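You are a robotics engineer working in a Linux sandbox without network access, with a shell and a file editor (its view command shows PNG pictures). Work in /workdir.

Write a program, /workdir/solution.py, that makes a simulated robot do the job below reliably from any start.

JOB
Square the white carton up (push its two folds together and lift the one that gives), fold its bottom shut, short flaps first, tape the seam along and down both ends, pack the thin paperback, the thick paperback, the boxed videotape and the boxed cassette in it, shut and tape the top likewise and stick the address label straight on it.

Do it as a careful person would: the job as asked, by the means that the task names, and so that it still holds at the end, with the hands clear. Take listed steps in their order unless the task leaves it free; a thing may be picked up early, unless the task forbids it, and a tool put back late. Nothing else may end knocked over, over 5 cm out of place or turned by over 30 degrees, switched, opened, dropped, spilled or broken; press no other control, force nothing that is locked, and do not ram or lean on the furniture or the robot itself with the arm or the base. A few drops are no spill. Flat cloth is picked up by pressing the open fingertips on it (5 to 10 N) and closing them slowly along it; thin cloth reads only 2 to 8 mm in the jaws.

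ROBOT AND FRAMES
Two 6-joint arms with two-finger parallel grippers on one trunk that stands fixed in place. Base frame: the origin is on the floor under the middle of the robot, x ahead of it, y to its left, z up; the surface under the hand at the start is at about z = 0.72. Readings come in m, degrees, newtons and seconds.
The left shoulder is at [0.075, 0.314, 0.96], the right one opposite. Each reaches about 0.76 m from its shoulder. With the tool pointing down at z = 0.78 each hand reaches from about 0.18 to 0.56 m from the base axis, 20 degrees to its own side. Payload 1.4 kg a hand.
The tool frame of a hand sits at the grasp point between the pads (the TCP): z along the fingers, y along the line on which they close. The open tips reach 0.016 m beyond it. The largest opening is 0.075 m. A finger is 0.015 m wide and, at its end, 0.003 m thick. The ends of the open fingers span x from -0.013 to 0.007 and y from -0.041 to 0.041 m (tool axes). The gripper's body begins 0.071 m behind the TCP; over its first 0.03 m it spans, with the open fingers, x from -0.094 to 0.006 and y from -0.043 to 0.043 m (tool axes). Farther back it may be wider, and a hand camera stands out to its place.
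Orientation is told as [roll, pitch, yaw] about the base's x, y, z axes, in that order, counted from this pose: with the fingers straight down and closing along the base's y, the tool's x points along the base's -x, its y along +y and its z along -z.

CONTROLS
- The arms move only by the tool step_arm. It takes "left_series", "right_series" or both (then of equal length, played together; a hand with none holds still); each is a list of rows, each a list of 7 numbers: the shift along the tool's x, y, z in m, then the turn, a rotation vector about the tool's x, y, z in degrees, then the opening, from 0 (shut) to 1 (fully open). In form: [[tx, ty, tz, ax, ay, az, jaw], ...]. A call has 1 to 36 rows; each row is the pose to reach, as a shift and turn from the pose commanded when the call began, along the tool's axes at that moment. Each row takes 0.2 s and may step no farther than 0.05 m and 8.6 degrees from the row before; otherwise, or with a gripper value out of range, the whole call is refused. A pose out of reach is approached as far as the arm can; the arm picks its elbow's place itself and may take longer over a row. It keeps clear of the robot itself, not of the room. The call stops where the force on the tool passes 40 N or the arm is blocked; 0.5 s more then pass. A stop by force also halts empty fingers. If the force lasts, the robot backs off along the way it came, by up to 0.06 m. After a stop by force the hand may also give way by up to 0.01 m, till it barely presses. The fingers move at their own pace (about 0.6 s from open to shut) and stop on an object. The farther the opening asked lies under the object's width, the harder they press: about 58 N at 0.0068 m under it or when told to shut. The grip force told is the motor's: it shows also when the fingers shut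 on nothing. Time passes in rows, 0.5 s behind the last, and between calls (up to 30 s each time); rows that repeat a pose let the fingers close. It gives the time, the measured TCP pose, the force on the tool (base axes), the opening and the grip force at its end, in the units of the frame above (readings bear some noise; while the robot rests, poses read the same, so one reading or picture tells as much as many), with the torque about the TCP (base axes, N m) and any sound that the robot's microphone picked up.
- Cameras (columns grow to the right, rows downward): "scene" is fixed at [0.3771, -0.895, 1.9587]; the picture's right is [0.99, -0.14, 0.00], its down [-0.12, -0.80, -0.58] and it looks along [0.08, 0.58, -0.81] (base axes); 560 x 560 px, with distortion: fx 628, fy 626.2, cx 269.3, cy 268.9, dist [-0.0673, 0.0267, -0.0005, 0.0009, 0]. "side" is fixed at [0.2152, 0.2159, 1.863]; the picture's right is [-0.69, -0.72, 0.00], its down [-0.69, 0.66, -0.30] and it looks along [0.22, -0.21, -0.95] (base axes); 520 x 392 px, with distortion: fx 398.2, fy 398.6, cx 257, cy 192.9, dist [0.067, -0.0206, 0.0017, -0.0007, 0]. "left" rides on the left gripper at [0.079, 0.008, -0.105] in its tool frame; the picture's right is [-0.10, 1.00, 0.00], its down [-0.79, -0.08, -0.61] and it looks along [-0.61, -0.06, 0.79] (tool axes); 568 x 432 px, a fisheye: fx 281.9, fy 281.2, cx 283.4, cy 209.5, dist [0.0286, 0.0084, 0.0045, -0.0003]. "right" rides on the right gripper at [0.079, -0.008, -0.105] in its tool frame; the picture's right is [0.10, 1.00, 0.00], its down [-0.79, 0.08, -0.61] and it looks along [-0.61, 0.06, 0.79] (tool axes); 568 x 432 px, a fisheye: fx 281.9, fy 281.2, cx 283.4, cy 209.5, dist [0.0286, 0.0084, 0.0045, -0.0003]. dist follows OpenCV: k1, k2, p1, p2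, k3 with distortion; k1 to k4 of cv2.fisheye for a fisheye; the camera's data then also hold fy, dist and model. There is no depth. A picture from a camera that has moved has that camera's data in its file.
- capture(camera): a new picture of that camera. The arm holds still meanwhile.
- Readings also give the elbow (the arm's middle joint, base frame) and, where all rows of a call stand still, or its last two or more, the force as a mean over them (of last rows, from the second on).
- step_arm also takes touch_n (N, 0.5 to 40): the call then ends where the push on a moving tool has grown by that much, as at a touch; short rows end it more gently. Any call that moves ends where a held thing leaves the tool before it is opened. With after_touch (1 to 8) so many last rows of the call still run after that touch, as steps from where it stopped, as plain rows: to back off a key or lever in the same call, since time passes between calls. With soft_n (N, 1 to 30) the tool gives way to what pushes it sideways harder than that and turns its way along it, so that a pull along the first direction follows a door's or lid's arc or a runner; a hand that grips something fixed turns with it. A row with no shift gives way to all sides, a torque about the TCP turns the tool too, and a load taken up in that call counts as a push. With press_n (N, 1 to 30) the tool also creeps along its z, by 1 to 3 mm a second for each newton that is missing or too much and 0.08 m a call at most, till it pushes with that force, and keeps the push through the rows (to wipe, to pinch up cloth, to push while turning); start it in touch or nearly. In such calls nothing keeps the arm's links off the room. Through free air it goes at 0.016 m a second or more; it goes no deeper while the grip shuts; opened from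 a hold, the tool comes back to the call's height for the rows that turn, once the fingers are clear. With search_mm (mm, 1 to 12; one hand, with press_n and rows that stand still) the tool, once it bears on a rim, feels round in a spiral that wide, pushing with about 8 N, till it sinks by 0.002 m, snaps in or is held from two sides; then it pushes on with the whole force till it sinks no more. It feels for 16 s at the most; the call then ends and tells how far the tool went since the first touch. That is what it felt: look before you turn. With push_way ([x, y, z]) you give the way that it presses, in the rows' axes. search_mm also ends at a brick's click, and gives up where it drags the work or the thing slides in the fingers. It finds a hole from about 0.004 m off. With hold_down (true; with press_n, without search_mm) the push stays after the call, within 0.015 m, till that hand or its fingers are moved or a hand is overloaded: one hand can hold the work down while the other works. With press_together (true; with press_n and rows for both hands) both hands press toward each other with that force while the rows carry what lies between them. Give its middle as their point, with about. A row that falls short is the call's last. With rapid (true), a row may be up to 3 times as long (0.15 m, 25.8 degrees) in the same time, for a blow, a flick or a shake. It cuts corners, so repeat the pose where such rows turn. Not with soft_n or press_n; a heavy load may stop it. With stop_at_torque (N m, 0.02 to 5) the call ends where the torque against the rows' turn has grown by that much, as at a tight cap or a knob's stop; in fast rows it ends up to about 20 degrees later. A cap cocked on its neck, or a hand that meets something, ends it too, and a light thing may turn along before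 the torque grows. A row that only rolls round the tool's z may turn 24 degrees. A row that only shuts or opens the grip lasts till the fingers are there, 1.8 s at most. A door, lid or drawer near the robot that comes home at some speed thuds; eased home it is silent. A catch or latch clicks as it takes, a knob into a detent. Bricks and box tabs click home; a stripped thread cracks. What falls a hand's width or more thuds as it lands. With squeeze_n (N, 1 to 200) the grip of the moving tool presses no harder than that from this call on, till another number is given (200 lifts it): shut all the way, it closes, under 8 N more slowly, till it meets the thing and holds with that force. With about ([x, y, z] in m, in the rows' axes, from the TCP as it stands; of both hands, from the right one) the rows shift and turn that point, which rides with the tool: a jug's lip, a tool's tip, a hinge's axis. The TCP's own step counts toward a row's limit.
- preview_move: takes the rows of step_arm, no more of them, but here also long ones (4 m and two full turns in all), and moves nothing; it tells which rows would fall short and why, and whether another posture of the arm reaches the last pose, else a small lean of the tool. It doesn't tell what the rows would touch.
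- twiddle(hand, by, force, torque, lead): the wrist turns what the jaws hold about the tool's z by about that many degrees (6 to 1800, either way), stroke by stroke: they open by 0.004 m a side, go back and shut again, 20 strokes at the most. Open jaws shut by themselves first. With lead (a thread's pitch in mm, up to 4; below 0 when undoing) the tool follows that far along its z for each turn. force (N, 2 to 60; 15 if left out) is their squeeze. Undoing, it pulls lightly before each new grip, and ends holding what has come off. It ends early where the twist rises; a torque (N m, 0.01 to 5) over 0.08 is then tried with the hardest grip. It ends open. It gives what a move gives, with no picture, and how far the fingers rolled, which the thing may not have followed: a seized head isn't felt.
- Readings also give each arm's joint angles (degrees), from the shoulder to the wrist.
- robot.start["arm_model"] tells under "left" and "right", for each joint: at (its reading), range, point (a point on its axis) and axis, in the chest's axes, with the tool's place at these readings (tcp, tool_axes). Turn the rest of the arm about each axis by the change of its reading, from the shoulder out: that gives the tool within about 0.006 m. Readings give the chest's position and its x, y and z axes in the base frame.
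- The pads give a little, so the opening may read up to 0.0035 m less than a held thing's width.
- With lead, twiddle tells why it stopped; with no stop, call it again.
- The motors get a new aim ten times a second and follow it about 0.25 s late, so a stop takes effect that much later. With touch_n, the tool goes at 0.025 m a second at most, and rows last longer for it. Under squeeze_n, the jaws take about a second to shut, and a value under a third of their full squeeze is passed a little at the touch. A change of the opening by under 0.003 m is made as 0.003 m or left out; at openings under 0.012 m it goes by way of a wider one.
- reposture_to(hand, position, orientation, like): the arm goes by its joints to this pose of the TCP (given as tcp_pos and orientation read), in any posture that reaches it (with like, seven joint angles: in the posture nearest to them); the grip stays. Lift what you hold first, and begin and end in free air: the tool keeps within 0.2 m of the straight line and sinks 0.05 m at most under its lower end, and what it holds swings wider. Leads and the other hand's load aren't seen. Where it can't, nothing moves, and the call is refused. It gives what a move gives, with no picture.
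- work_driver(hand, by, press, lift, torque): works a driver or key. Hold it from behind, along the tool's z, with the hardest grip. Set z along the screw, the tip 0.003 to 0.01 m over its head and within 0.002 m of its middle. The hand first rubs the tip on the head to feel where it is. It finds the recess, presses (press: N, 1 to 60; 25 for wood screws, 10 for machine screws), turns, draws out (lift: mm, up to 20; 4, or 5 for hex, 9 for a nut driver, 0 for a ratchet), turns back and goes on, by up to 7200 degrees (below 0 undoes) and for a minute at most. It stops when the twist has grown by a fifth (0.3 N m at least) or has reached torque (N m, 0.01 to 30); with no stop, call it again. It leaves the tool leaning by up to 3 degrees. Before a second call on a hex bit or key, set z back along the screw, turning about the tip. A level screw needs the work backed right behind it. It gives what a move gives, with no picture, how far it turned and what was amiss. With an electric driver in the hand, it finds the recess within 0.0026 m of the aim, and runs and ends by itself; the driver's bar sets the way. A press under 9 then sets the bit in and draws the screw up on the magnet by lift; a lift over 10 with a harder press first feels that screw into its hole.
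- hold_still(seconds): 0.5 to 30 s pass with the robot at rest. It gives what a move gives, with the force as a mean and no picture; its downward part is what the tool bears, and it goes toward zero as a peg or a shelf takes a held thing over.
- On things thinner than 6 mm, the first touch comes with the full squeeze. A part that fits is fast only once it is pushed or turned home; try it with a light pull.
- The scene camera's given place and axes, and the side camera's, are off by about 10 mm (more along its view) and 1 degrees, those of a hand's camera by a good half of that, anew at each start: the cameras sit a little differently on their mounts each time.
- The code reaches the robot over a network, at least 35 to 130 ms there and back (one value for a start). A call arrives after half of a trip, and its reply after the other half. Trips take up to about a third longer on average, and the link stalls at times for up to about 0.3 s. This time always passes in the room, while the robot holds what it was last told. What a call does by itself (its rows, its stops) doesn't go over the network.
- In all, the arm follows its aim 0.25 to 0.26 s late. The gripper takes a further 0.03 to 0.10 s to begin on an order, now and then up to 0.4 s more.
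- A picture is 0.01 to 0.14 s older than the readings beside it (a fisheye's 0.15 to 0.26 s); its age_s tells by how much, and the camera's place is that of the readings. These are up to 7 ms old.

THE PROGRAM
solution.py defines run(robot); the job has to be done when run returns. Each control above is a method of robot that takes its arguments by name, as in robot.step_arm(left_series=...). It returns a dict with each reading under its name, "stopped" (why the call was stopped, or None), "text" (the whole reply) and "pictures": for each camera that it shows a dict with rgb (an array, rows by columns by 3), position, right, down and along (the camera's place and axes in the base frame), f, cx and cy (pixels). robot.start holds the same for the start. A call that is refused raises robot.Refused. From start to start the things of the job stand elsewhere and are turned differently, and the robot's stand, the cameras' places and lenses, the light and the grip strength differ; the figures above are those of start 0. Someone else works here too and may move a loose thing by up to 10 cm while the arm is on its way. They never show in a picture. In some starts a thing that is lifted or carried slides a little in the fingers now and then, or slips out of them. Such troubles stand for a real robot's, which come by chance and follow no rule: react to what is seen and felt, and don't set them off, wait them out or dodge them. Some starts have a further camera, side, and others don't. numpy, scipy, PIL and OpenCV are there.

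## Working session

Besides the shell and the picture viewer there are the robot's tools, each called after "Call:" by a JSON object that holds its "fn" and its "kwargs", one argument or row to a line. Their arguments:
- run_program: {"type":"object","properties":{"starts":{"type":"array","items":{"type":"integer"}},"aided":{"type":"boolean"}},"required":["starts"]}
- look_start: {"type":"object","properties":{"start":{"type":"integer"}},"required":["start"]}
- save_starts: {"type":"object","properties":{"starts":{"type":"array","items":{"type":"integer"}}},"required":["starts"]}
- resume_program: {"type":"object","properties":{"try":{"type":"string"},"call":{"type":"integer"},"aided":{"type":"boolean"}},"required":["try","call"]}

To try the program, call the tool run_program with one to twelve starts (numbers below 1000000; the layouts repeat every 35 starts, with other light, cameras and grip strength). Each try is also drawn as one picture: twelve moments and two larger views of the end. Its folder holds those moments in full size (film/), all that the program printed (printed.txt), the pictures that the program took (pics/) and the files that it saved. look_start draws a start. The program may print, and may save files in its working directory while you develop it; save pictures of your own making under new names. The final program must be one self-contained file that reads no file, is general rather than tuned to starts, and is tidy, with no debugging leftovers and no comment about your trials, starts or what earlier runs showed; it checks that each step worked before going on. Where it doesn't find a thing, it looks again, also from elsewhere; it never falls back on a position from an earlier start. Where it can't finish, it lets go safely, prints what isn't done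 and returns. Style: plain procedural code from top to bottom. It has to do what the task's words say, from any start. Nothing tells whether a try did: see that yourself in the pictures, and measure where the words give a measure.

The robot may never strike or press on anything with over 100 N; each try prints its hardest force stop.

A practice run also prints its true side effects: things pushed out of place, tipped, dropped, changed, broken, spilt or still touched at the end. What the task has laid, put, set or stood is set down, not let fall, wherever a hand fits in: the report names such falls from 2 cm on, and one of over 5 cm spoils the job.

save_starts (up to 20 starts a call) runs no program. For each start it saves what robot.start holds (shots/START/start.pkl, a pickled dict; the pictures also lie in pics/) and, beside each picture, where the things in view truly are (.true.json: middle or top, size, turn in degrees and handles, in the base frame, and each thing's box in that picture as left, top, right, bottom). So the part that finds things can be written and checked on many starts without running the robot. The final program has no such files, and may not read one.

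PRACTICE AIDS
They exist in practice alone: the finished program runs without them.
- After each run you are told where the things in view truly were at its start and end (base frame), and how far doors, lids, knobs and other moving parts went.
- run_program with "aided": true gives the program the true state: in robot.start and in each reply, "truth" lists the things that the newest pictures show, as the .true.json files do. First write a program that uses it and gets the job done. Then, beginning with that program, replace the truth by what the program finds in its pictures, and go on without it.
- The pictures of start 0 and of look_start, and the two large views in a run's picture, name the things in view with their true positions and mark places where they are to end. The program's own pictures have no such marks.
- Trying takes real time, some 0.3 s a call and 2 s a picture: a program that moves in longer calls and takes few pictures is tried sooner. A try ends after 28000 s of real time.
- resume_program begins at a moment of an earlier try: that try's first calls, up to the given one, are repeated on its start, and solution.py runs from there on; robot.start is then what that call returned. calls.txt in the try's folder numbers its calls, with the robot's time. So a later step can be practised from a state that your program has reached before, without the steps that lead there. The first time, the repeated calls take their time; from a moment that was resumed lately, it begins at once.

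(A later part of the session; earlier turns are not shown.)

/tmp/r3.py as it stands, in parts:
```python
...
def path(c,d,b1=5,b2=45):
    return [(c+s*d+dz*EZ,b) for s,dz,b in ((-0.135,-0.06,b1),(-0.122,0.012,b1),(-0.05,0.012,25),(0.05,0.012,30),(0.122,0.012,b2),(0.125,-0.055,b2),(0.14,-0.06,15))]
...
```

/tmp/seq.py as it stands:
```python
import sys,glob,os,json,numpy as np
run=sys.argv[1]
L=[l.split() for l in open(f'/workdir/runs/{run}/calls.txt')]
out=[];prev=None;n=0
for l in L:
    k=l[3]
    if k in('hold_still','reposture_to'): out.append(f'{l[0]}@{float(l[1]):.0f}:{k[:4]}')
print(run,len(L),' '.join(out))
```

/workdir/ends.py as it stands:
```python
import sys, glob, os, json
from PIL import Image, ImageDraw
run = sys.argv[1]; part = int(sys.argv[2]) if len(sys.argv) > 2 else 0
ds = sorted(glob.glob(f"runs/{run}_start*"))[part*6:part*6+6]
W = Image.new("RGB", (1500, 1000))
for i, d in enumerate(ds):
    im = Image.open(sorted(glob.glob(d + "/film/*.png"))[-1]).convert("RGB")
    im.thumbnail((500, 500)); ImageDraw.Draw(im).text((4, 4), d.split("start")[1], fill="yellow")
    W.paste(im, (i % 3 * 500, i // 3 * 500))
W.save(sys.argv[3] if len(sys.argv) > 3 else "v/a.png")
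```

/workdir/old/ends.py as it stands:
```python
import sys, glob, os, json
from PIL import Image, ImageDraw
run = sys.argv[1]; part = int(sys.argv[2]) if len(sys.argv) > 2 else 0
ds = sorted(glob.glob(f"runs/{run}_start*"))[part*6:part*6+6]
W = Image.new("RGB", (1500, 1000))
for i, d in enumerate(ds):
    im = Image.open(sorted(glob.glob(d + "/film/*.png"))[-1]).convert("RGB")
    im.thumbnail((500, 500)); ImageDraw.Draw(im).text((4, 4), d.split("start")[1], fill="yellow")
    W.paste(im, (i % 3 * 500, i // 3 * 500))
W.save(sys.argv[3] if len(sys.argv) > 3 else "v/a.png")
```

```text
truly, at the start (base frame, m): white carton middle [0.422, 0.023, 0.722], turned -3.0 degrees; thin paperback middle [0.488, 0.314, 0.782], turned -170.0 degrees; white carton inside top [0.419, -0.034, 0.798], turned -3.0 degrees; thick paperback middle [0.433, 0.304, 0.783], turned -170.0 degrees; boxed videotape middle [0.375, 0.294, 0.78], turned -170.0 degrees; boxed cassette middle [0.323, 0.284, 0.763], turned -170.0 degrees; address label middle [0.402, -0.511, 0.803], turned -87.0 degrees; white carton left bottom flap middle [0.382, -0.072, 0.728], turned to 0.0 degrees (shut 90.0, open 0.0); white carton front bottom flap middle [0.417, -0.078, 0.722], turned to 0.0 degrees (shut 90.0, open 0.0); white carton left wall middle [0.387, 0.025, 0.728], turned to 2.0 degrees (shut 90.0, open 0.0); order rack middle [0.406, 0.299, 0.735], turned -170.0 degrees; white carton left top flap middle [0.391, 0.122, 0.728], turned to 0.0 degrees (shut 90.0, open 0.0); white carton back bottom flap middle [0.567, -0.085, 0.731], turned to 0.0 degrees (shut 90.0, open 0.0); blue tape gun middle [0.458, -0.366, 0.757], turned 5.0 degrees; white carton front top flap middle [0.426, 0.125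, 0.722], turned to 0.0 degrees (shut 90.0, open 0.0); white carton back wall middle [0.571, 0.016, 0.731], turned to 178.0 degrees (shut 90.0, open 0.0)
truly, at the end (base frame, m): white carton middle [0.494, -0.028, 0.785], turned -96.0 degrees; address label middle [0.401, -0.019, 0.85], turned -6.0 degrees; white carton right top flap middle [0.41, -0.094, 0.844], turned to 89.9 degrees (shut 90.0, open 0.0); white carton left top flap middle [0.426, 0.053, 0.844], turned to 89.9 degrees (shut 90.0, open 0.0); white carton right wall middle [0.405, -0.132, 0.785], turned to 89.7 degrees (shut 90.0, open 0.0); white carton back top flap middle [0.379, -0.017, 0.848], turned to 90.2 degrees (shut 90.0, open 0.0); white carton left wall middle [0.429, 0.091, 0.785], turned to 89.7 degrees (shut 90.0, open 0.0); white carton front top flap middle [0.456, -0.024, 0.848], turned to 90.1 degrees (shut 90.0, open 0.0); white carton back wall middle [0.341, -0.013, 0.785], turned to 90.3 degrees (shut 90.0, open 0.0); order rack middle [0.406, 0.299, 0.735], turned -170.0 degrees; blue tape gun middle [0.456, -0.366, 0.757], turned 5.0 degrees; taping board middle [0.464, -0.44, 0.724], turned -87.0 degrees; label feeder middle [0.428, -0.51, 0.765], turned -87.0 degrees
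truly, parts that move: white carton left bottom flap turns from 90 (shut) to 0 (open) degrees: 0 at the start, 0 to 104.8 on the way, 89.7 at the end; white carton front bottom flap turns from 90 (shut) to 0 (open) degrees: 0 at the start, -0.4 to 90.3 on the way, 90 at the end; white carton left wall turns from 90 (shut) to 0 (open) degrees: 2 at the start, 2 to 135.1 on the way, 89.7 at the end; white carton left top flap turns from 90 (shut) to 0 (open) degrees: 0 at the start, 0 to 94.1 on the way, 89.9 at the end; white carton back bottom flap turns from 90 (shut) to 0 (open) degrees: 0 at the start, -20.4 to 90.3 on the way, 90 at the end; white carton front top flap turns from 90 (shut) to 0 (open) degrees: 0 at the start, -10 to 90.3 on the way, 90.1 at the end; white carton back wall turns from 90 (shut) to 0 (open) degrees: 178 at the start, 45 to 178 on the way, 90.3 at the end; white carton back top flap turns from 90 (shut) to 0 (open) degrees: 0 at the start, -1.4 to 90.3 on the way, 90.2 at the end
The carton is packed, taped and labelled.

start 245: the program ran to its end; ended at 1133 s after 707 calls; force stops 0; side effects: none; picture: runs/144_start245/film.png
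truly, at the start (base frame, m): white carton middle [0.461, 0.038, 0.722], turned -67.0 degrees; thin paperback middle [0.429, 0.401, 0.782], turned -59.0 degrees; white carton inside top [0.409, 0.016, 0.798], turned -67.0 degrees; thick paperback middle [0.457, 0.353, 0.783], turned -59.0 degrees; boxed videotape middle [0.488, 0.302, 0.78], turned -59.0 degrees; boxed cassette middle [0.515, 0.257, 0.763], turned -59.0 degrees; address label middle [0.405, -0.487, 0.803], turned -84.0 degrees; white carton left bottom flap middle [0.358, 0.032, 0.728], turned to 0.0 degrees (shut 90.0, open 0.0); white carton front bottom flap middle [0.368, -0.002, 0.722], turned to 0.0 degrees (shut 90.0, open 0.0); white carton back bottom flap middle [0.428, -0.14, 0.731], turned to 0.0 degrees (shut 90.0, open 0.0); white carton left wall middle [0.447, 0.071, 0.728], turned to 2.0 degrees (shut 90.0, open 0.0); white carton back wall middle [0.521, -0.099, 0.731], turned to 178.0 degrees (shut 90.0, open 0.0); white carton left top flap middle [0.537, 0.109, 0.728], turned to 0.0 degrees (shut 90.0, open 0.0); white carton front top flap middle [0.554, 0.079, 0.722], turned to 0.0 degrees (shut 90.0, open 0.0); blue tape gun middle [0.454, -0.339, 0.757], turned 8.0 degrees; order rack middle [0.472, 0.329, 0.735], turned -59.0 degrees
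truly, at the end (base frame, m): address label middle [0.412, -0.048, 0.85], turned -4.0 degrees; white carton right top flap middle [0.425, -0.12, 0.844], turned to 89.9 degrees (shut 90.0, open 0.0); white carton back top flap middle [0.393, -0.044, 0.848], turned to 90.2 degrees (shut 90.0, open 0.0); white carton right wall middle [0.422, -0.158, 0.785], turned to 89.8 degrees (shut 90.0, open 0.0); white carton front top flap middle [0.47, -0.05, 0.848], turned to 90.1 degrees (shut 90.0, open 0.0); white carton left top flap middle [0.437, 0.027, 0.844], turned to 89.9 degrees (shut 90.0, open 0.0); white carton back wall middle [0.354, -0.041, 0.785], turned to 90.2 degrees (shut 90.0, open 0.0); white carton left wall middle [0.44, 0.065, 0.785], turned to 89.8 degrees (shut 90.0, open 0.0); blue tape gun middle [0.451, -0.339, 0.757], turned 7.0 degrees; order rack middle [0.472, 0.329, 0.735], turned -59.0 degrees; taping board middle [0.463, -0.413, 0.724], turned -84.0 degrees; label feeder middle [0.431, -0.484, 0.765], turned -84.0 degrees
truly, parts that move: white carton left bottom flap turns from 90 (shut) to 0 (open) degrees: 0 at the start, 0 to 107.4 on the way, 89.7 at the end; white carton front bottom flap turns from 90 (shut) to 0 (open) degrees: 0 at the start, -3.4 to 90.3 on the way, 90 at the end; white carton back bottom flap turns from 90 (shut) to 0 (open) degrees: 0 at the start, -12.2 to 90.3 on the way, 89.9 at the end; white carton left wall turns from 90 (shut) to 0 (open) degrees: 2 at the start, 2 to 135 on the way, 89.8 at the end; white carton back wall turns from 90 (shut) to 0 (open) degrees: 178 at the start, 45 to 178 on the way, 90.2 at the end; white carton left top flap turns from 90 (shut) to 0 (open) degrees: 0 at the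 start, 0 to 94.1 on the way, 89.9 at the end; white carton front top flap turns from 90 (shut) to 0 (open) degrees: 0 at the start, -11.9 to 90.3 on the way, 90.1 at the end; white carton back top flap turns from 90 (shut) to 0 (open) degrees: 0 at the start, -0.7 to 90.3 on the way, 90.2 at the end
The carton is packed, taped and labelled.

start 246: the program ran to its end; ended at 1113 s after 713 calls; force stops 0; side effects: none; picture: runs/144_start246/film.png
truly, at the start (base frame, m): white carton middle [0.446, 0.052, 0.722], turned -84.0 degrees; thin paperback middle [0.518, 0.333, 0.782], turned 118.0 degrees; white carton inside top [0.389, 0.046, 0.798], turned -84.0 degrees; thick paperback middle [0.491, 0.382, 0.783], turned 118.0 degrees; boxed videotape middle [0.463, 0.435, 0.78], turned 118.0 degrees; boxed cassette middle [0.438, 0.481, 0.763], turned 118.0 degrees; address label middle [0.444, -0.47, 0.803], turned -72.0 degrees; label feeder middle [0.468, -0.462, 0.765], turned -72.0 degrees; blue tape gun middle [0.461, -0.316, 0.757], turned 20.0 degrees; taping board middle [0.485, -0.386, 0.724], turned -72.0 degrees; white carton right bottom flap middle [0.368, -0.143, 0.724], turned to -0.0 degrees (shut 90.0, open 0.0); white carton back bottom flap middle [0.361, -0.108, 0.731], turned to 0.0 degrees (shut 90.0, open 0.0); order rack middle [0.478, 0.407, 0.735], turned 118.0 degrees; white carton right wall middle [0.465, -0.133, 0.724], turned to 2.0 degrees (shut 90.0, open 0.0); white carton back wall middle [0.461, -0.098, 0.731], turned to 178.0 degrees (shut 90.0, open 0.0)
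truly, at the end (base frame, m): address label middle [0.401, -0.022, 0.85], turned -3.0 degrees; white carton right top flap middle [0.415, -0.094, 0.844], turned to 89.9 degrees (shut 90.0, open 0.0); white carton back top flap middle [0.38, -0.019, 0.848], turned to 90.2 degrees (shut 90.0, open 0.0); white carton left top flap middle [0.422, 0.053, 0.844], turned to 89.9 degrees (shut 90.0, open 0.0); white carton right wall middle [0.413, -0.132, 0.785], turned to 89.7 degrees (shut 90.0, open 0.0); white carton left wall middle [0.423, 0.091, 0.785], turned to 89.7 degrees (shut 90.0, open 0.0); white carton front top flap middle [0.457, -0.022, 0.848], turned to 90.1 degrees (shut 90.0, open 0.0); white carton back wall middle [0.341, -0.017, 0.785], turned to 90.3 degrees (shut 90.0, open 0.0); blue tape gun middle [0.461, -0.315, 0.757], turned 19.0 degrees; taping board middle [0.485, -0.386, 0.724], turned -72.0 degrees; order rack middle [0.478, 0.407, 0.735], turned 118.0 degrees; label feeder middle [0.468, -0.462, 0.765], turned -72.0 degrees
truly, parts that move: white carton right bottom flap turns from 90 (shut) to 0 (open) degrees: -0 at the start, -2.1 to 121.1 on the way, 89.7 at the end; white carton back bottom flap turns from 90 (shut) to 0 (open) degrees: 0 at the start, -10.8 to 90.3 on the way, 90 at the end; white carton right wall turns from 90 (shut) to 0 (open) degrees: 2 at the start, 2 to 135 on the way, 89.7 at the end; white carton back wall turns from 90 (shut) to 0 (open) degrees: 178 at the start, 45 to 178 on the way, 90.3 at the end; white carton back top flap turns from 90 (shut) to 0 (open) degrees: 0 at the start, -1.4 to 90.3 on the way, 90.2 at the end; white carton left bottom flap turns from 90 (shut) to 0 (open) degrees: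 0 at the start, 0 to 104 on the way, 89.7 at the end; white carton front bottom flap turns from 90 (shut) to 0 (open) degrees: 0 at the start, -3 to 90.3 on the way, 90 at the end; white carton left wall turns from 90 (shut) to 0 (open) degrees: 2 at the start, 2 to 135 on the way, 89.7 at the end
The carton is packed, taped and labelled.

start 247: the program ran to its end; ended at 1160 s after 734 calls; force stops 0; side effects: none; picture: runs/144_start247/film.png
truly, at the start (base frame, m): white carton middle [0.395, 0.095, 0.722], turned -90.0 degrees; thin paperback middle [0.354, 0.474, 0.782], turned -88.0 degrees; white carton inside top [0.337, 0.095, 0.798], turned -90.0 degrees; thick paperback middle [0.356, 0.418, 0.783], turned -88.0 degrees; boxed videotape middle [0.358, 0.358, 0.78], turned -88.0 degrees; boxed cassette middle [0.361, 0.305, 0.763], turned -88.0 degrees; address label middle [0.345, -0.398, 0.803], turned -90.0 degrees; label feeder middle [0.371, -0.398, 0.765], turned -90.0 degrees; taping board middle [0.41, -0.33, 0.724], turned -90.0 degrees; blue tape gun middle [0.408, -0.256, 0.757], turned 2.0 degrees; order rack middle [0.357, 0.39, 0.735], turned -88.0 degrees; white carton left bottom flap middle [0.297, 0.13, 0.728], turned to 0.0 degrees (shut 90.0, open 0.0); white carton left wall middle [0.395, 0.13, 0.728], turned to 2.0 degrees (shut 90.0, open 0.0); white carton front bottom flap middle [0.293, 0.095, 0.722], turned to 0.0 degrees (shut 90.0, open 0.0); white carton left top flap middle [0.492, 0.13, 0.728], turned to 0.0 degrees (shut 90.0, open 0.0); white carton right bottom flap middle [0.297, -0.09, 0.724], turned to -0.0 degrees (shut 90.0, open 0.0)
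truly, at the end (base frame, m): address label middle [0.389, -0.029, 0.85], turned -6.0 degrees; white carton right top flap middle [0.403, -0.106, 0.844], turned to 89.9 degrees (shut 90.0, open 0.0); white carton back top flap middle [0.371, -0.029, 0.848], turned to 90.2 degrees (shut 90.0, open 0.0); white carton right wall middle [0.399, -0.144, 0.785], turned to 89.7 degrees (shut 90.0, open 0.0); white carton left top flap middle [0.417, 0.04, 0.844], turned to 89.9 degrees (shut 90.0, open 0.0); white carton front top flap middle [0.448, -0.036, 0.848], turned to 90.1 degrees (shut 90.0, open 0.0); white carton left wall middle [0.421, 0.078, 0.785], turned to 89.7 degrees (shut 90.0, open 0.0); white carton back wall middle [0.333, -0.026, 0.785], turned to 90.3 degrees (shut 90.0, open 0.0); blue tape gun middle [0.405, -0.258, 0.757], turned 0.0 degrees; label feeder middle [0.371, -0.398, 0.765], turned -90.0 degrees; taping board middle [0.41, -0.33, 0.724], turned -90.0 degrees; order rack middle [0.357, 0.39, 0.735], turned -88.0 degrees
truly, parts that move: white carton left bottom flap turns from 90 (shut) to 0 (open) degrees: 0 at the start, 0 to 102.8 on the way, 89.7 at the end; white carton left wall turns from 90 (shut) to 0 (open) degrees: 2 at the start, 2 to 135 on the way, 89.7 at the end; white carton front bottom flap turns from 90 (shut) to 0 (open) degrees: 0 at the start, -4.2 to 90.3 on the way, 90 at the end; white carton left top flap turns from 90 (shut) to 0 (open) degrees: 0 at the start, 0 to 94.1 on the way, 89.9 at the end; white carton right bottom flap turns from 90 (shut) to 0 (open) degrees: -0 at the start, -0 to 122.3 on the way, 89.7 at the end; white carton right wall turns from 90 (shut) to 0 (open) degrees: 2 at the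 start, 2 to 135 on the way, 89.7 at the end; white carton back wall turns from 90 (shut) to 0 (open) degrees: 178 at the start, 45 to 178 on the way, 90.3 at the end; white carton back bottom flap turns from 90 (shut) to 0 (open) degrees: 0 at the start, -13.8 to 90.3 on the way, 90 at the end
The carton is packed, taped and labelled.

start 249: the program ran to its end; ended at 1169 s after 733 calls; force stops 0; side effects: none; picture: runs/144_start249/film.png
truly, at the start (base frame, m): white carton middle [0.453, 0.102, 0.722], turned -101.0 degrees; thin paperback middle [0.474, 0.432, 0.782], turned -22.0 degrees; white carton inside top [0.397, 0.113, 0.798], turned -101.0 degrees; thick paperback middle [0.526, 0.411, 0.783], turned -22.0 degrees; boxed videotape middle [0.581, 0.388, 0.78], turned -22.0 degrees; boxed cassette middle [0.63, 0.368, 0.763], turned -22.0 degrees; address label middle [0.399, -0.47, 0.803], turned -92.0 degrees; white carton back bottom flap middle [0.324, -0.025, 0.731], turned to 0.0 degrees (shut 90.0, open 0.0); white carton back wall middle [0.423, -0.045, 0.731], turned to 178.0 degrees (shut 90.0, open 0.0); white carton front bottom flap middle [0.353, 0.122, 0.722], turned to 0.0 degrees (shut 90.0, open 0.0); white carton left bottom flap middle [0.364, 0.155, 0.728], turned to 0.0 degrees (shut 90.0, open 0.0); white carton left wall middle [0.46, 0.136, 0.728], turned to 2.0 degrees (shut 90.0, open 0.0); white carton back top flap middle [0.523, -0.065, 0.731], turned to 0.0 degrees (shut 90.0, open 0.0); white carton front top flap middle [0.552, 0.082, 0.722], turned to 0.0 degrees (shut 90.0, open 0.0); white carton left top flap middle [0.555, 0.117, 0.728], turned to 0.0 degrees (shut 90.0,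 open 0.0); blue tape gun middle [0.468, -0.331, 0.757], turned 0.0 degrees
truly, at the end (base frame, m): white carton middle [0.492, -0.028, 0.785], turned -95.0 degrees; address label middle [0.397, -0.019, 0.85], turned -5.0 degrees; white carton right top flap middle [0.41, -0.095, 0.844], turned to 89.9 degrees (shut 90.0, open 0.0); white carton left top flap middle [0.422, 0.052, 0.844], turned to 89.9 degrees (shut 90.0, open 0.0); white carton back top flap middle [0.377, -0.018, 0.848], turned to 90.2 degrees (shut 90.0, open 0.0); white carton right wall middle [0.406, -0.133, 0.785], turned to 89.8 degrees (shut 90.0, open 0.0); white carton left wall middle [0.425, 0.09, 0.785], turned to 89.8 degrees (shut 90.0, open 0.0); white carton front top flap middle [0.454, -0.024, 0.848], turned to 90.1 degrees (shut 90.0, open 0.0); white carton back wall middle [0.339, -0.015, 0.785], turned to 90.2 degrees (shut 90.0, open 0.0); blue tape gun middle [0.464, -0.332, 0.757], turned 0.0 degrees; label feeder middle [0.425, -0.472, 0.765], turned -92.0 degrees; taping board middle [0.466, -0.405, 0.724], turned -92.0 degrees; order rack middle [0.547, 0.403, 0.735], turned -27.0 degrees
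truly, parts that move: white carton back bottom flap turns from 90 (shut) to 0 (open) degrees: 0 at the start, -13.5 to 90.3 on the way, 90 at the end; white carton back wall turns from 90 (shut) to 0 (open) degrees: 178 at the start, 45 to 178 on the way, 90.2 at the end; white carton front bottom flap turns from 90 (shut) to 0 (open) degrees: 0 at the start, -5.2 to 90.3 on the way, 90 at the end; white carton left bottom flap turns from 90 (shut) to 0 (open) degrees: 0 at the start, 0 to 104.2 on the way, 89.7 at the end; white carton left wall turns from 90 (shut) to 0 (open) degrees: 2 at the start, 2 to 135 on the way, 89.8 at the end; white carton back top flap turns from 90 (shut) to 0 (open) degrees: 0 at the start, -1.3 to 90.3 on the way, 90.2 at the end; white carton front top flap turns from 90 (shut) to 0 (open) degrees: 0 at the start, -13.3 to 90.3 on the way, 90.1 at the end; white carton left top flap turns from 90 (shut) to 0 (open) degrees: 0 at the start, 0 to 94.1 on the way, 89.9 at the end
The carton is packed, taped and labelled.

start 270: the program ran to its end; ended at 1216 s after 757 calls; force stops 1, the hardest at 43 N; side effects: none; picture: runs/144_start270/film.png
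truly, at the start (base frame, m): white carton middle [0.39, -0.027, 0.722], turned -93.0 degrees; thin paperback middle [0.417, 0.339, 0.782], turned -60.0 degrees; white carton inside top [0.333, -0.025, 0.798], turned -93.0 degrees; thick paperback middle [0.445, 0.29, 0.783], turned -60.0 degrees; boxed videotape middle [0.475, 0.239, 0.78], turned -60.0 degrees; boxed cassette middle [0.501, 0.193, 0.763], turned -60.0 degrees; address label middle [0.354, -0.523, 0.803], turned -84.0 degrees; white carton back bottom flap middle [0.281, -0.172, 0.731], turned to 0.0 degrees (shut 90.0, open 0.0); white carton front bottom flap middle [0.289, -0.022, 0.722], turned to 0.0 degrees (shut 90.0, open 0.0); white carton left bottom flap middle [0.294, 0.012, 0.728], turned to 0.0 degrees (shut 90.0, open 0.0); white carton back wall middle [0.383, -0.177, 0.731], turned to 178.0 degrees (shut 90.0, open 0.0); white carton left wall middle [0.392, 0.008, 0.728], turned to 2.0 degrees (shut 90.0, open 0.0); white carton back top flap middle [0.484, -0.182, 0.731], turned to 0.0 degrees (shut 90.0, open 0.0); white carton front top flap middle [0.491, -0.032, 0.722], turned to 0.0 degrees (shut 90.0, open 0.0); white carton left top flap middle [0.489, 0.003, 0.728], turned to 0.0 degrees (shut 90.0, open 0.0); order rack middle [0.459, 0.266, 0.735], turned -60.0 degrees
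truly, at the end (base frame, m): white carton middle [0.512, -0.031, 0.785], turned -97.0 degrees; address label middle [0.413, -0.026, 0.85], turned -8.0 degrees; white carton right top flap middle [0.427, -0.095, 0.844], turned to 89.9 degrees (shut 90.0, open 0.0); white carton left top flap middle [0.444, 0.052, 0.844], turned to 89.9 degrees (shut 90.0, open 0.0); white carton right wall middle [0.422, -0.132, 0.785], turned to 89.9 degrees (shut 90.0, open 0.0); white carton back top flap middle [0.397, -0.017, 0.848], turned to 90.2 degrees (shut 90.0, open 0.0); white carton left wall middle [0.449, 0.09, 0.785], turned to 89.9 degrees (shut 90.0, open 0.0); white carton front top flap middle [0.474, -0.026, 0.848], turned to 90.1 degrees (shut 90.0, open 0.0); white carton back wall middle [0.359, -0.012, 0.785], turned to 90.1 degrees (shut 90.0, open 0.0); order rack middle [0.459, 0.266, 0.735], turned -60.0 degrees; blue tape gun middle [0.405, -0.375, 0.757], turned 6.0 degrees; taping board middle [0.412, -0.45, 0.724], turned -84.0 degrees; label feeder middle [0.38, -0.521, 0.765], turned -84.0 degrees
truly, parts that move: white carton back bottom flap turns from 90 (shut) to 0 (open) degrees: 0 at the start, -15.5 to 90.3 on the way, 90 at the end; white carton front bottom flap turns from 90 (shut) to 0 (open) degrees: 0 at the start, -1.5 to 90.3 on the way, 90 at the end; white carton left bottom flap turns from 90 (shut) to 0 (open) degrees: 0 at the start, 0 to 104.4 on the way, 89.7 at the end; white carton back wall turns from 90 (shut) to 0 (open) degrees: 178 at the start, 45 to 178 on the way, 90.1 at the end; white carton left wall turns from 90 (shut) to 0 (open) degrees: 2 at the start, 2 to 135 on the way, 89.9 at the end; white carton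 back top flap turns from 90 (shut) to 0 (open) degrees: 0 at the start, -1.5 to 90.3 on the way, 90.2 at the end; white carton front top flap turns from 90 (shut) to 0 (open) degrees: 0 at the start, -14.1 to 90.3 on the way, 90.1 at the end; white carton left top flap turns from 90 (shut) to 0 (open) degrees: 0 at the start, 0 to 94.1 on the way, 89.9 at the end
The carton is packed, taped and labelled.
```

```bash
cd /workdir && cmp solution.py tidy_143.py && echo same; ls; mkdir -p v; python3 ends.py 144 0 v/e0.png; python3 ends.py 144 1 v/e1.png; ls -la v | head -20
```

```text
same
__pycache__
dev.py
dry.py
dry_extra.py
ends.py
exp
last.sh
lg.sh
mk.sh
mont.py
old
patch143.py
pics
runs
seq.py
shots
solution.py
src
src_116
src_118
src_121
src_129
src_136
st.py
start0
sub.py
summ.py
tidy_140.py
tidy_143.py
two.sh
txt.sh
v
total 8468
drwxr-xr-x  2 agent agent    4096 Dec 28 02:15 .
drwxr-xr-x 16 agent agent    4096 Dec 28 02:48 ..
-rw-r--r--  1 agent agent  549131 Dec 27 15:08 a.png
-rw-r--r--  1 agent agent 1718704 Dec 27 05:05 b.png
-rw-r--r--  1 agent agent  922990 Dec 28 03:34 e0.png
-rw-r--r--  1 agent agent  924597 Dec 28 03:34 e1.png
-rw-r--r--  1 agent agent 1386255 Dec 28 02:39 s1.png
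-rw-r--r--  1 agent agent 3147796 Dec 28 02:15 s2.png
```

View /workdir/v/e0.png

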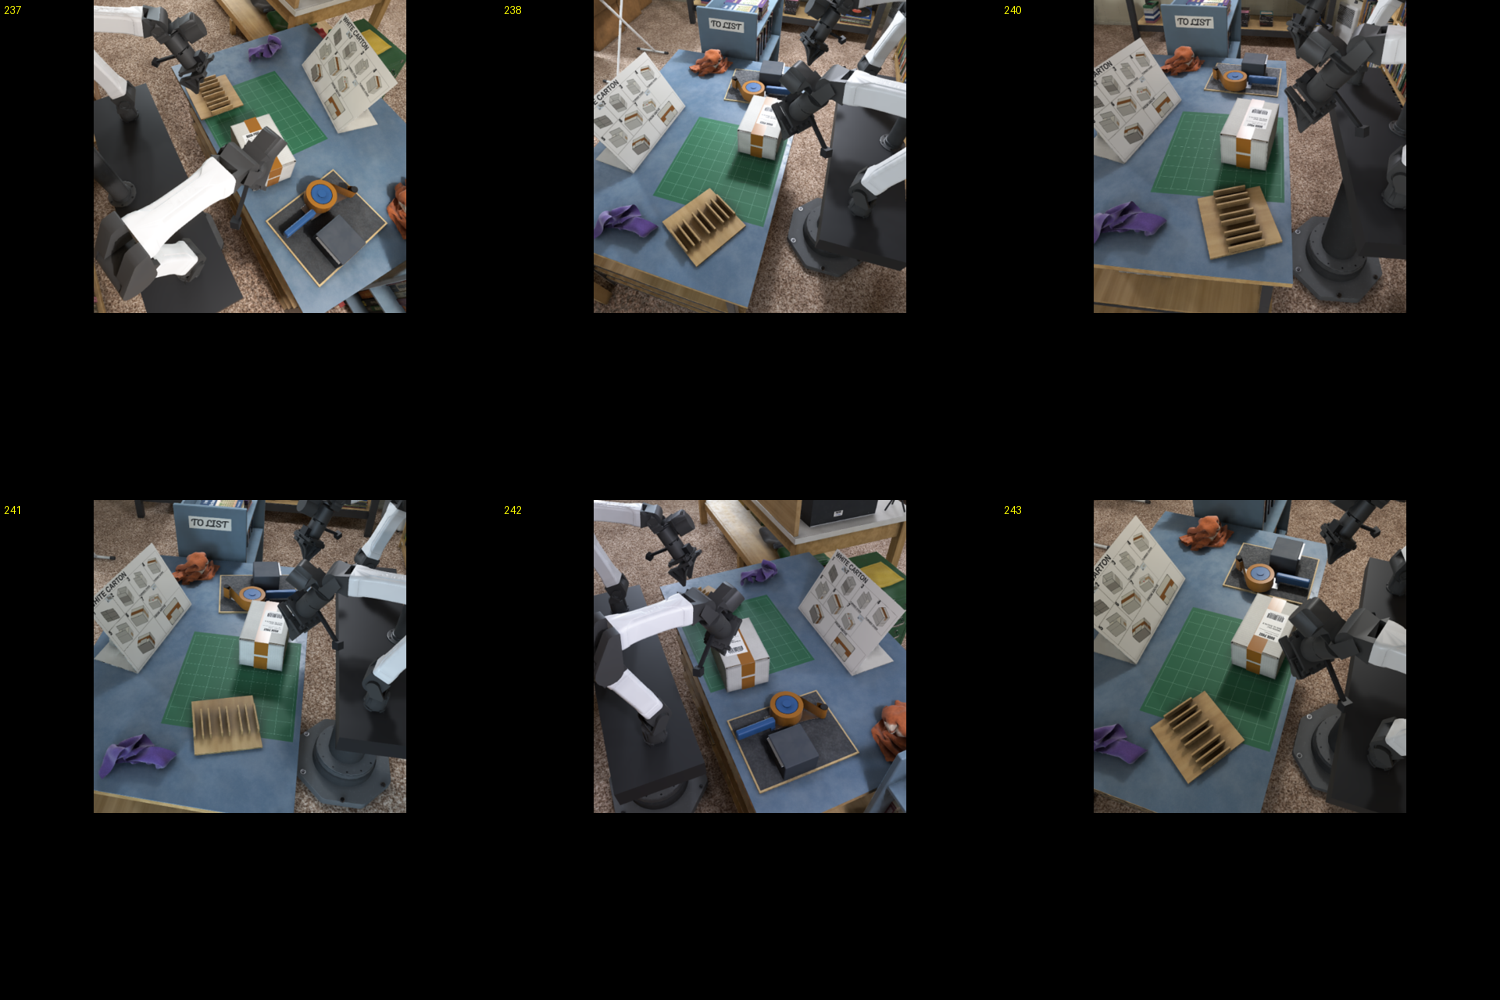

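View /workdir/v/e1.png

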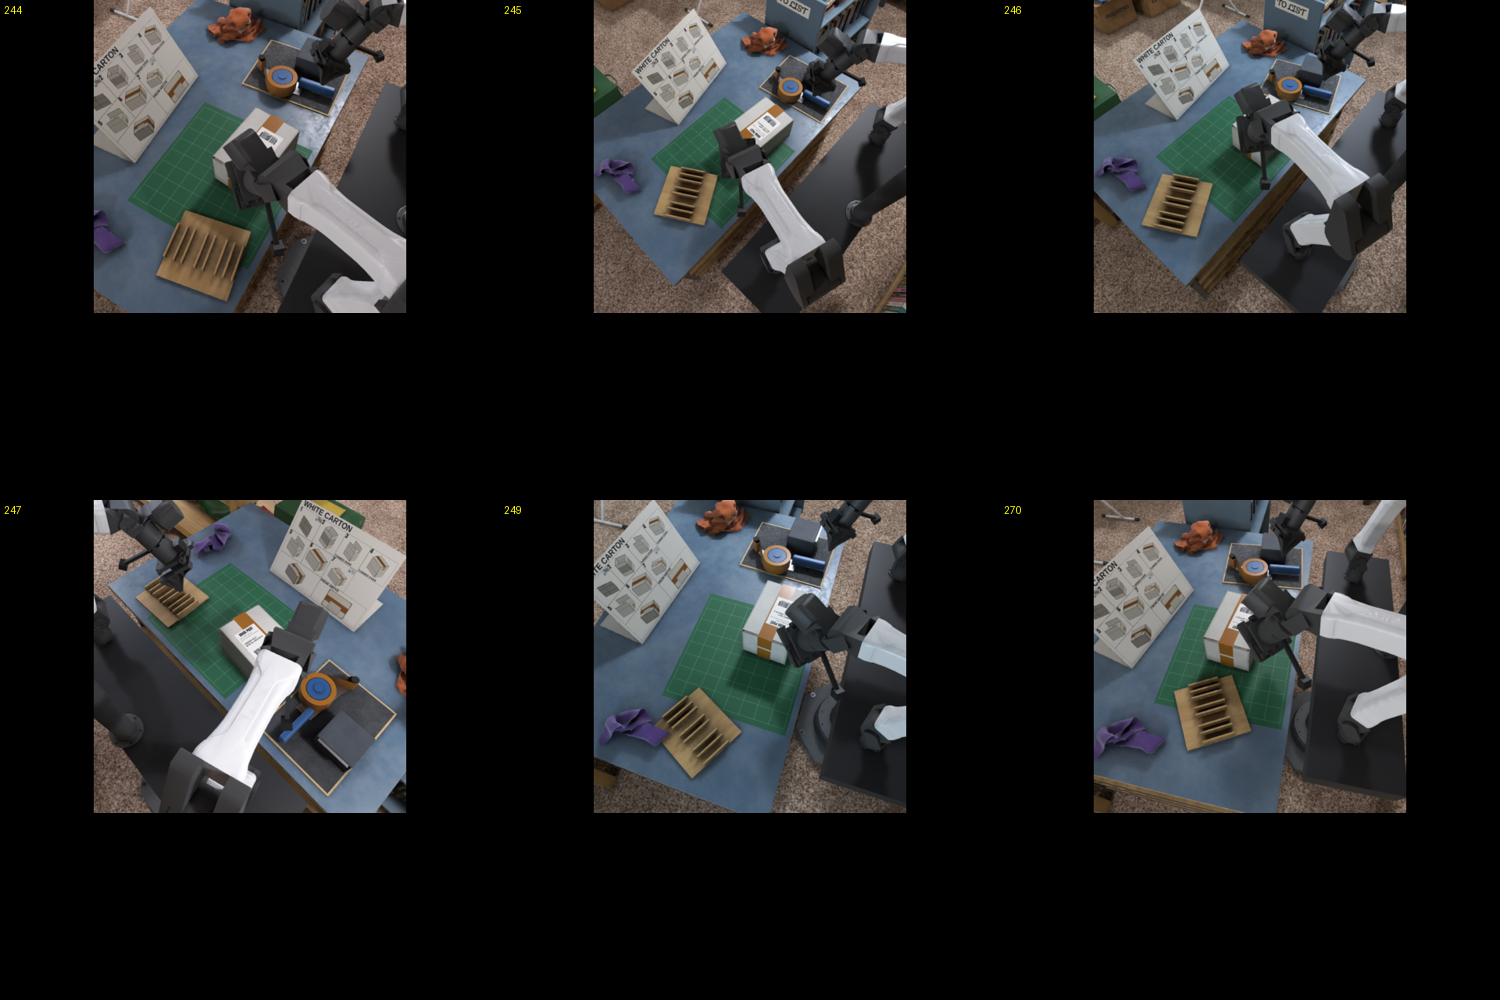

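```bash
cd /workdir && cat ends.py; ls runs | tail -30; ls runs/$(ls runs | grep '^144' | head -1)
```

```text
import sys, glob, os, json
from PIL import Image, ImageDraw
run = sys.argv[1]; part = int(sys.argv[2]) if len(sys.argv) > 2 else 0
ds = sorted(glob.glob(f"runs/{run}_start*"))[part*6:part*6+6]
W = Image.new("RGB", (1500, 1000))
for i, d in enumerate(ds):
    im = Image.open(sorted(glob.glob(d + "/film/*.png"))[-1]).convert("RGB")
    im.thumbnail((500, 500)); ImageDraw.Draw(im).text((4, 4), d.split("start")[1], fill="yellow")
    W.paste(im, (i % 3 * 500, i // 3 * 500))
W.save(sys.argv[3] if len(sys.argv) > 3 else "v/a.png")
140_start222
140_start223
140_start234
140_start239
141_start224
141_start225
141_start226
141_start227
141_start228
141_start229
141_start230
141_start231
141_start232
141_start233
141_start236
141_start269
142_start224
143_start224
144_start237
144_start238
144_start240
144_start241
144_start242
144_start243
144_start244
144_start245
144_start246
144_start247
144_start249
144_start270
calls.txt
film
film.png
pics
printed.txt
solution.py
```

```bash
cd /workdir && cat seq.py; for d in runs/144_start*; do echo $d $(ls $d/pics/*.png | wc -l) $(ls $d/pics/*.png | tail -6 | xargs -n1 basename | tr '\n' ' '); done; python3 -c "
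from PIL import Image
print(Image.open('runs/144_start246/film.png').size)"
```

```text
import sys, glob, os
from PIL import Image, ImageDraw
d, cam, lo, hi = sys.argv[1], sys.argv[2], int(sys.argv[3]), int(sys.argv[4])
out = sys.argv[5] if len(sys.argv) > 5 else "v/a.png"
fs = [f for f in sorted(glob.glob(f"runs/{d}/pics/*.png"), key=lambda f: int(os.path.basename(f).split("_")[0]))
      if lo <= int(os.path.basename(f).split("_")[0]) <= hi and any(f.endswith(c + ".png") for c in cam.split(","))]
print(len(fs), [os.path.basename(f)[:-4] for f in fs])
n = min(len(fs), 20); fs = [fs[round(i * (len(fs) - 1) / max(n - 1, 1))] for i in range(n)]
cols = 3 if n <= 6 else 4 if n <= 12 else 5; s = 1500 // cols
W = Image.new("RGB", (1500, s * -(-n // cols)))
for i, f in enumerate(fs):
    im = Image.open(f).convert("RGB"); im.thumbnail((s, s)); ImageDraw.Draw(im).text((4, 4), os.path.basename(f), fill="yellow")
    W.paste(im, (i % cols * s, i // cols * s))
W.save(out)
runs/144_start237 343 754_side.png 755_left.png 775_scene.png 776_side.png 777_left.png 778_right.png
runs/144_start238 320 717_side.png 718_left.png 738_scene.png 739_side.png 740_left.png 741_right.png
runs/144_start240 335 744_side.png 745_left.png 762_scene.png 763_side.png 764_left.png 765_right.png
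runs/144_start241 323 709_side.png 710_left.png 727_scene.png 728_side.png 729_left.png 730_right.png
runs/144_start242 329 729_side.png 730_left.png 747_scene.png 748_side.png 749_left.png 750_right.png
runs/144_start243 370 820_side.png 821_left.png 839_scene.png 840_side.png 841_left.png 842_right.png
runs/144_start244 330 737_side.png 738_left.png 758_scene.png 759_side.png 760_left.png 761_right.png
runs/144_start245 322 713_side.png 714_left.png 732_scene.png 733_side.png 734_left.png 735_right.png
runs/144_start246 323 720_side.png 721_left.png 740_scene.png 741_side.png 742_left.png 743_right.png
runs/144_start247 335 739_side.png 740_left.png 757_scene.png 758_side.png 759_left.png 760_right.png
runs/144_start249 329 741_side.png 742_left.png 759_scene.png 760_side.png 761_left.png 762_right.png
runs/144_start270 339 760_side.png 761_left.png 780_scene.png 781_side.png 782_left.png 783_right.png
(1280, 1000)
```

```bash
cd /workdir && cat runs/144_start270/printed.txt | head -60; grep -n -i "stop" runs/144_start270/calls.txt | head -30
```

```text
The carton is packed, taped and labelled.
```

```bash
cd /workdir && cat > lastv.py <<'E'
import sys, glob, os
from PIL import Image, ImageDraw
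run = sys.argv[1]; part = int(sys.argv[2])
ds = sorted(glob.glob(f"runs/{run}_start*"))[part*4:part*4+4]
W = Image.new("RGB", (1600, 1240))
for i, d in enumerate(ds):
    fs = sorted(glob.glob(d + "/pics/*.png"), key=lambda f: int(os.path.basename(f).split("_")[0]))[-4:]
    for j, f in enumerate(fs):
        im = Image.open(f).convert("RGB"); im.thumbnail((400, 310))
        ImageDraw.Draw(im).text((4, 4), d.split("start")[1] + " " + os.path.basename(f), fill="yellow")
        W.paste(im, (j * 400, i * 310))
W.save(sys.argv[3])
E
for p in 0 1 2; do python3 lastv.py 144 $p v/l$p.png; done; head -c 1500 runs/144_start270/calls.txt; wc -l runs/144_start270/calls.txt
```

```text
1 0.1 s capture
2 0.2 s capture
3 4.7 s step_arm
4 4.8 s capture
5 4.9 s capture
6 9.4 s step_arm
7 9.5 s capture
8 9.6 s capture
9 12.8 s step_arm
10 12.9 s capture
11 13.0 s capture
12 18.8 s step_arm
13 18.8 s capture
14 19.0 s capture
15 22.2 s step_arm
16 22.3 s capture
17 22.4 s capture
18 25.6 s step_arm
19 25.7 s capture
20 25.9 s capture
21 31.6 s step_arm
22 31.7 s capture
23 31.8 s capture
24 35.2 s step_arm
25 35.3 s capture
26 35.4 s capture
27 39.9 s step_arm
28 40.0 s capture
29 40.1 s capture
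30 73.3 s step_arm
31 78.7 s step_arm
32 78.8 s capture
33 78.9 s capture
34 79.0 s capture
35 79.1 s capture
36 81.0 s step_arm
37 84.3 s step_arm
38 85.7 s step_arm
39 86.9 s step_arm
40 88.7 s step_arm
41 92.0 s step_arm
42 95.0 s step_arm
43 95.1 s capture
44 95.2 s capture
45 95.3 s capture
46 95.4 s capture
47 111.5 s step_arm
48 114.2 s step_arm
49 114.3 s capture
50 114.4 s capture
51 114.5 s capture
52 114.6 s capture
53 116.5 s step_arm
54 118.0 s step_arm
55 119.2 s step_arm
56 120.2 s step_arm
57 121.8 s step_arm
58 125.3 s step_arm
59 127.9 s step_arm
60 128.0 s capture
61 128.1 s capture
62 128.2 s capture
63 128.3 s capture
64 146.1 s step_arm
65 148.8 s step_arm
66 148.8 s capture
67 148.9 s capture
68 149.1 s capture
69 149.2 s capture
70 151.1 s step_arm
71 152.3 s step_arm
72 153.3 s step_arm
73 154.3 s step_arm
74 155.9 s step_arm
75 159.2 s step_arm
76 162.0 s step_arm
77 162.1 s capture
78 162.2 s capture
79 162.3 s capture
80 162.4 s capture
81 167.757 runs/144_start270/calls.txt
```

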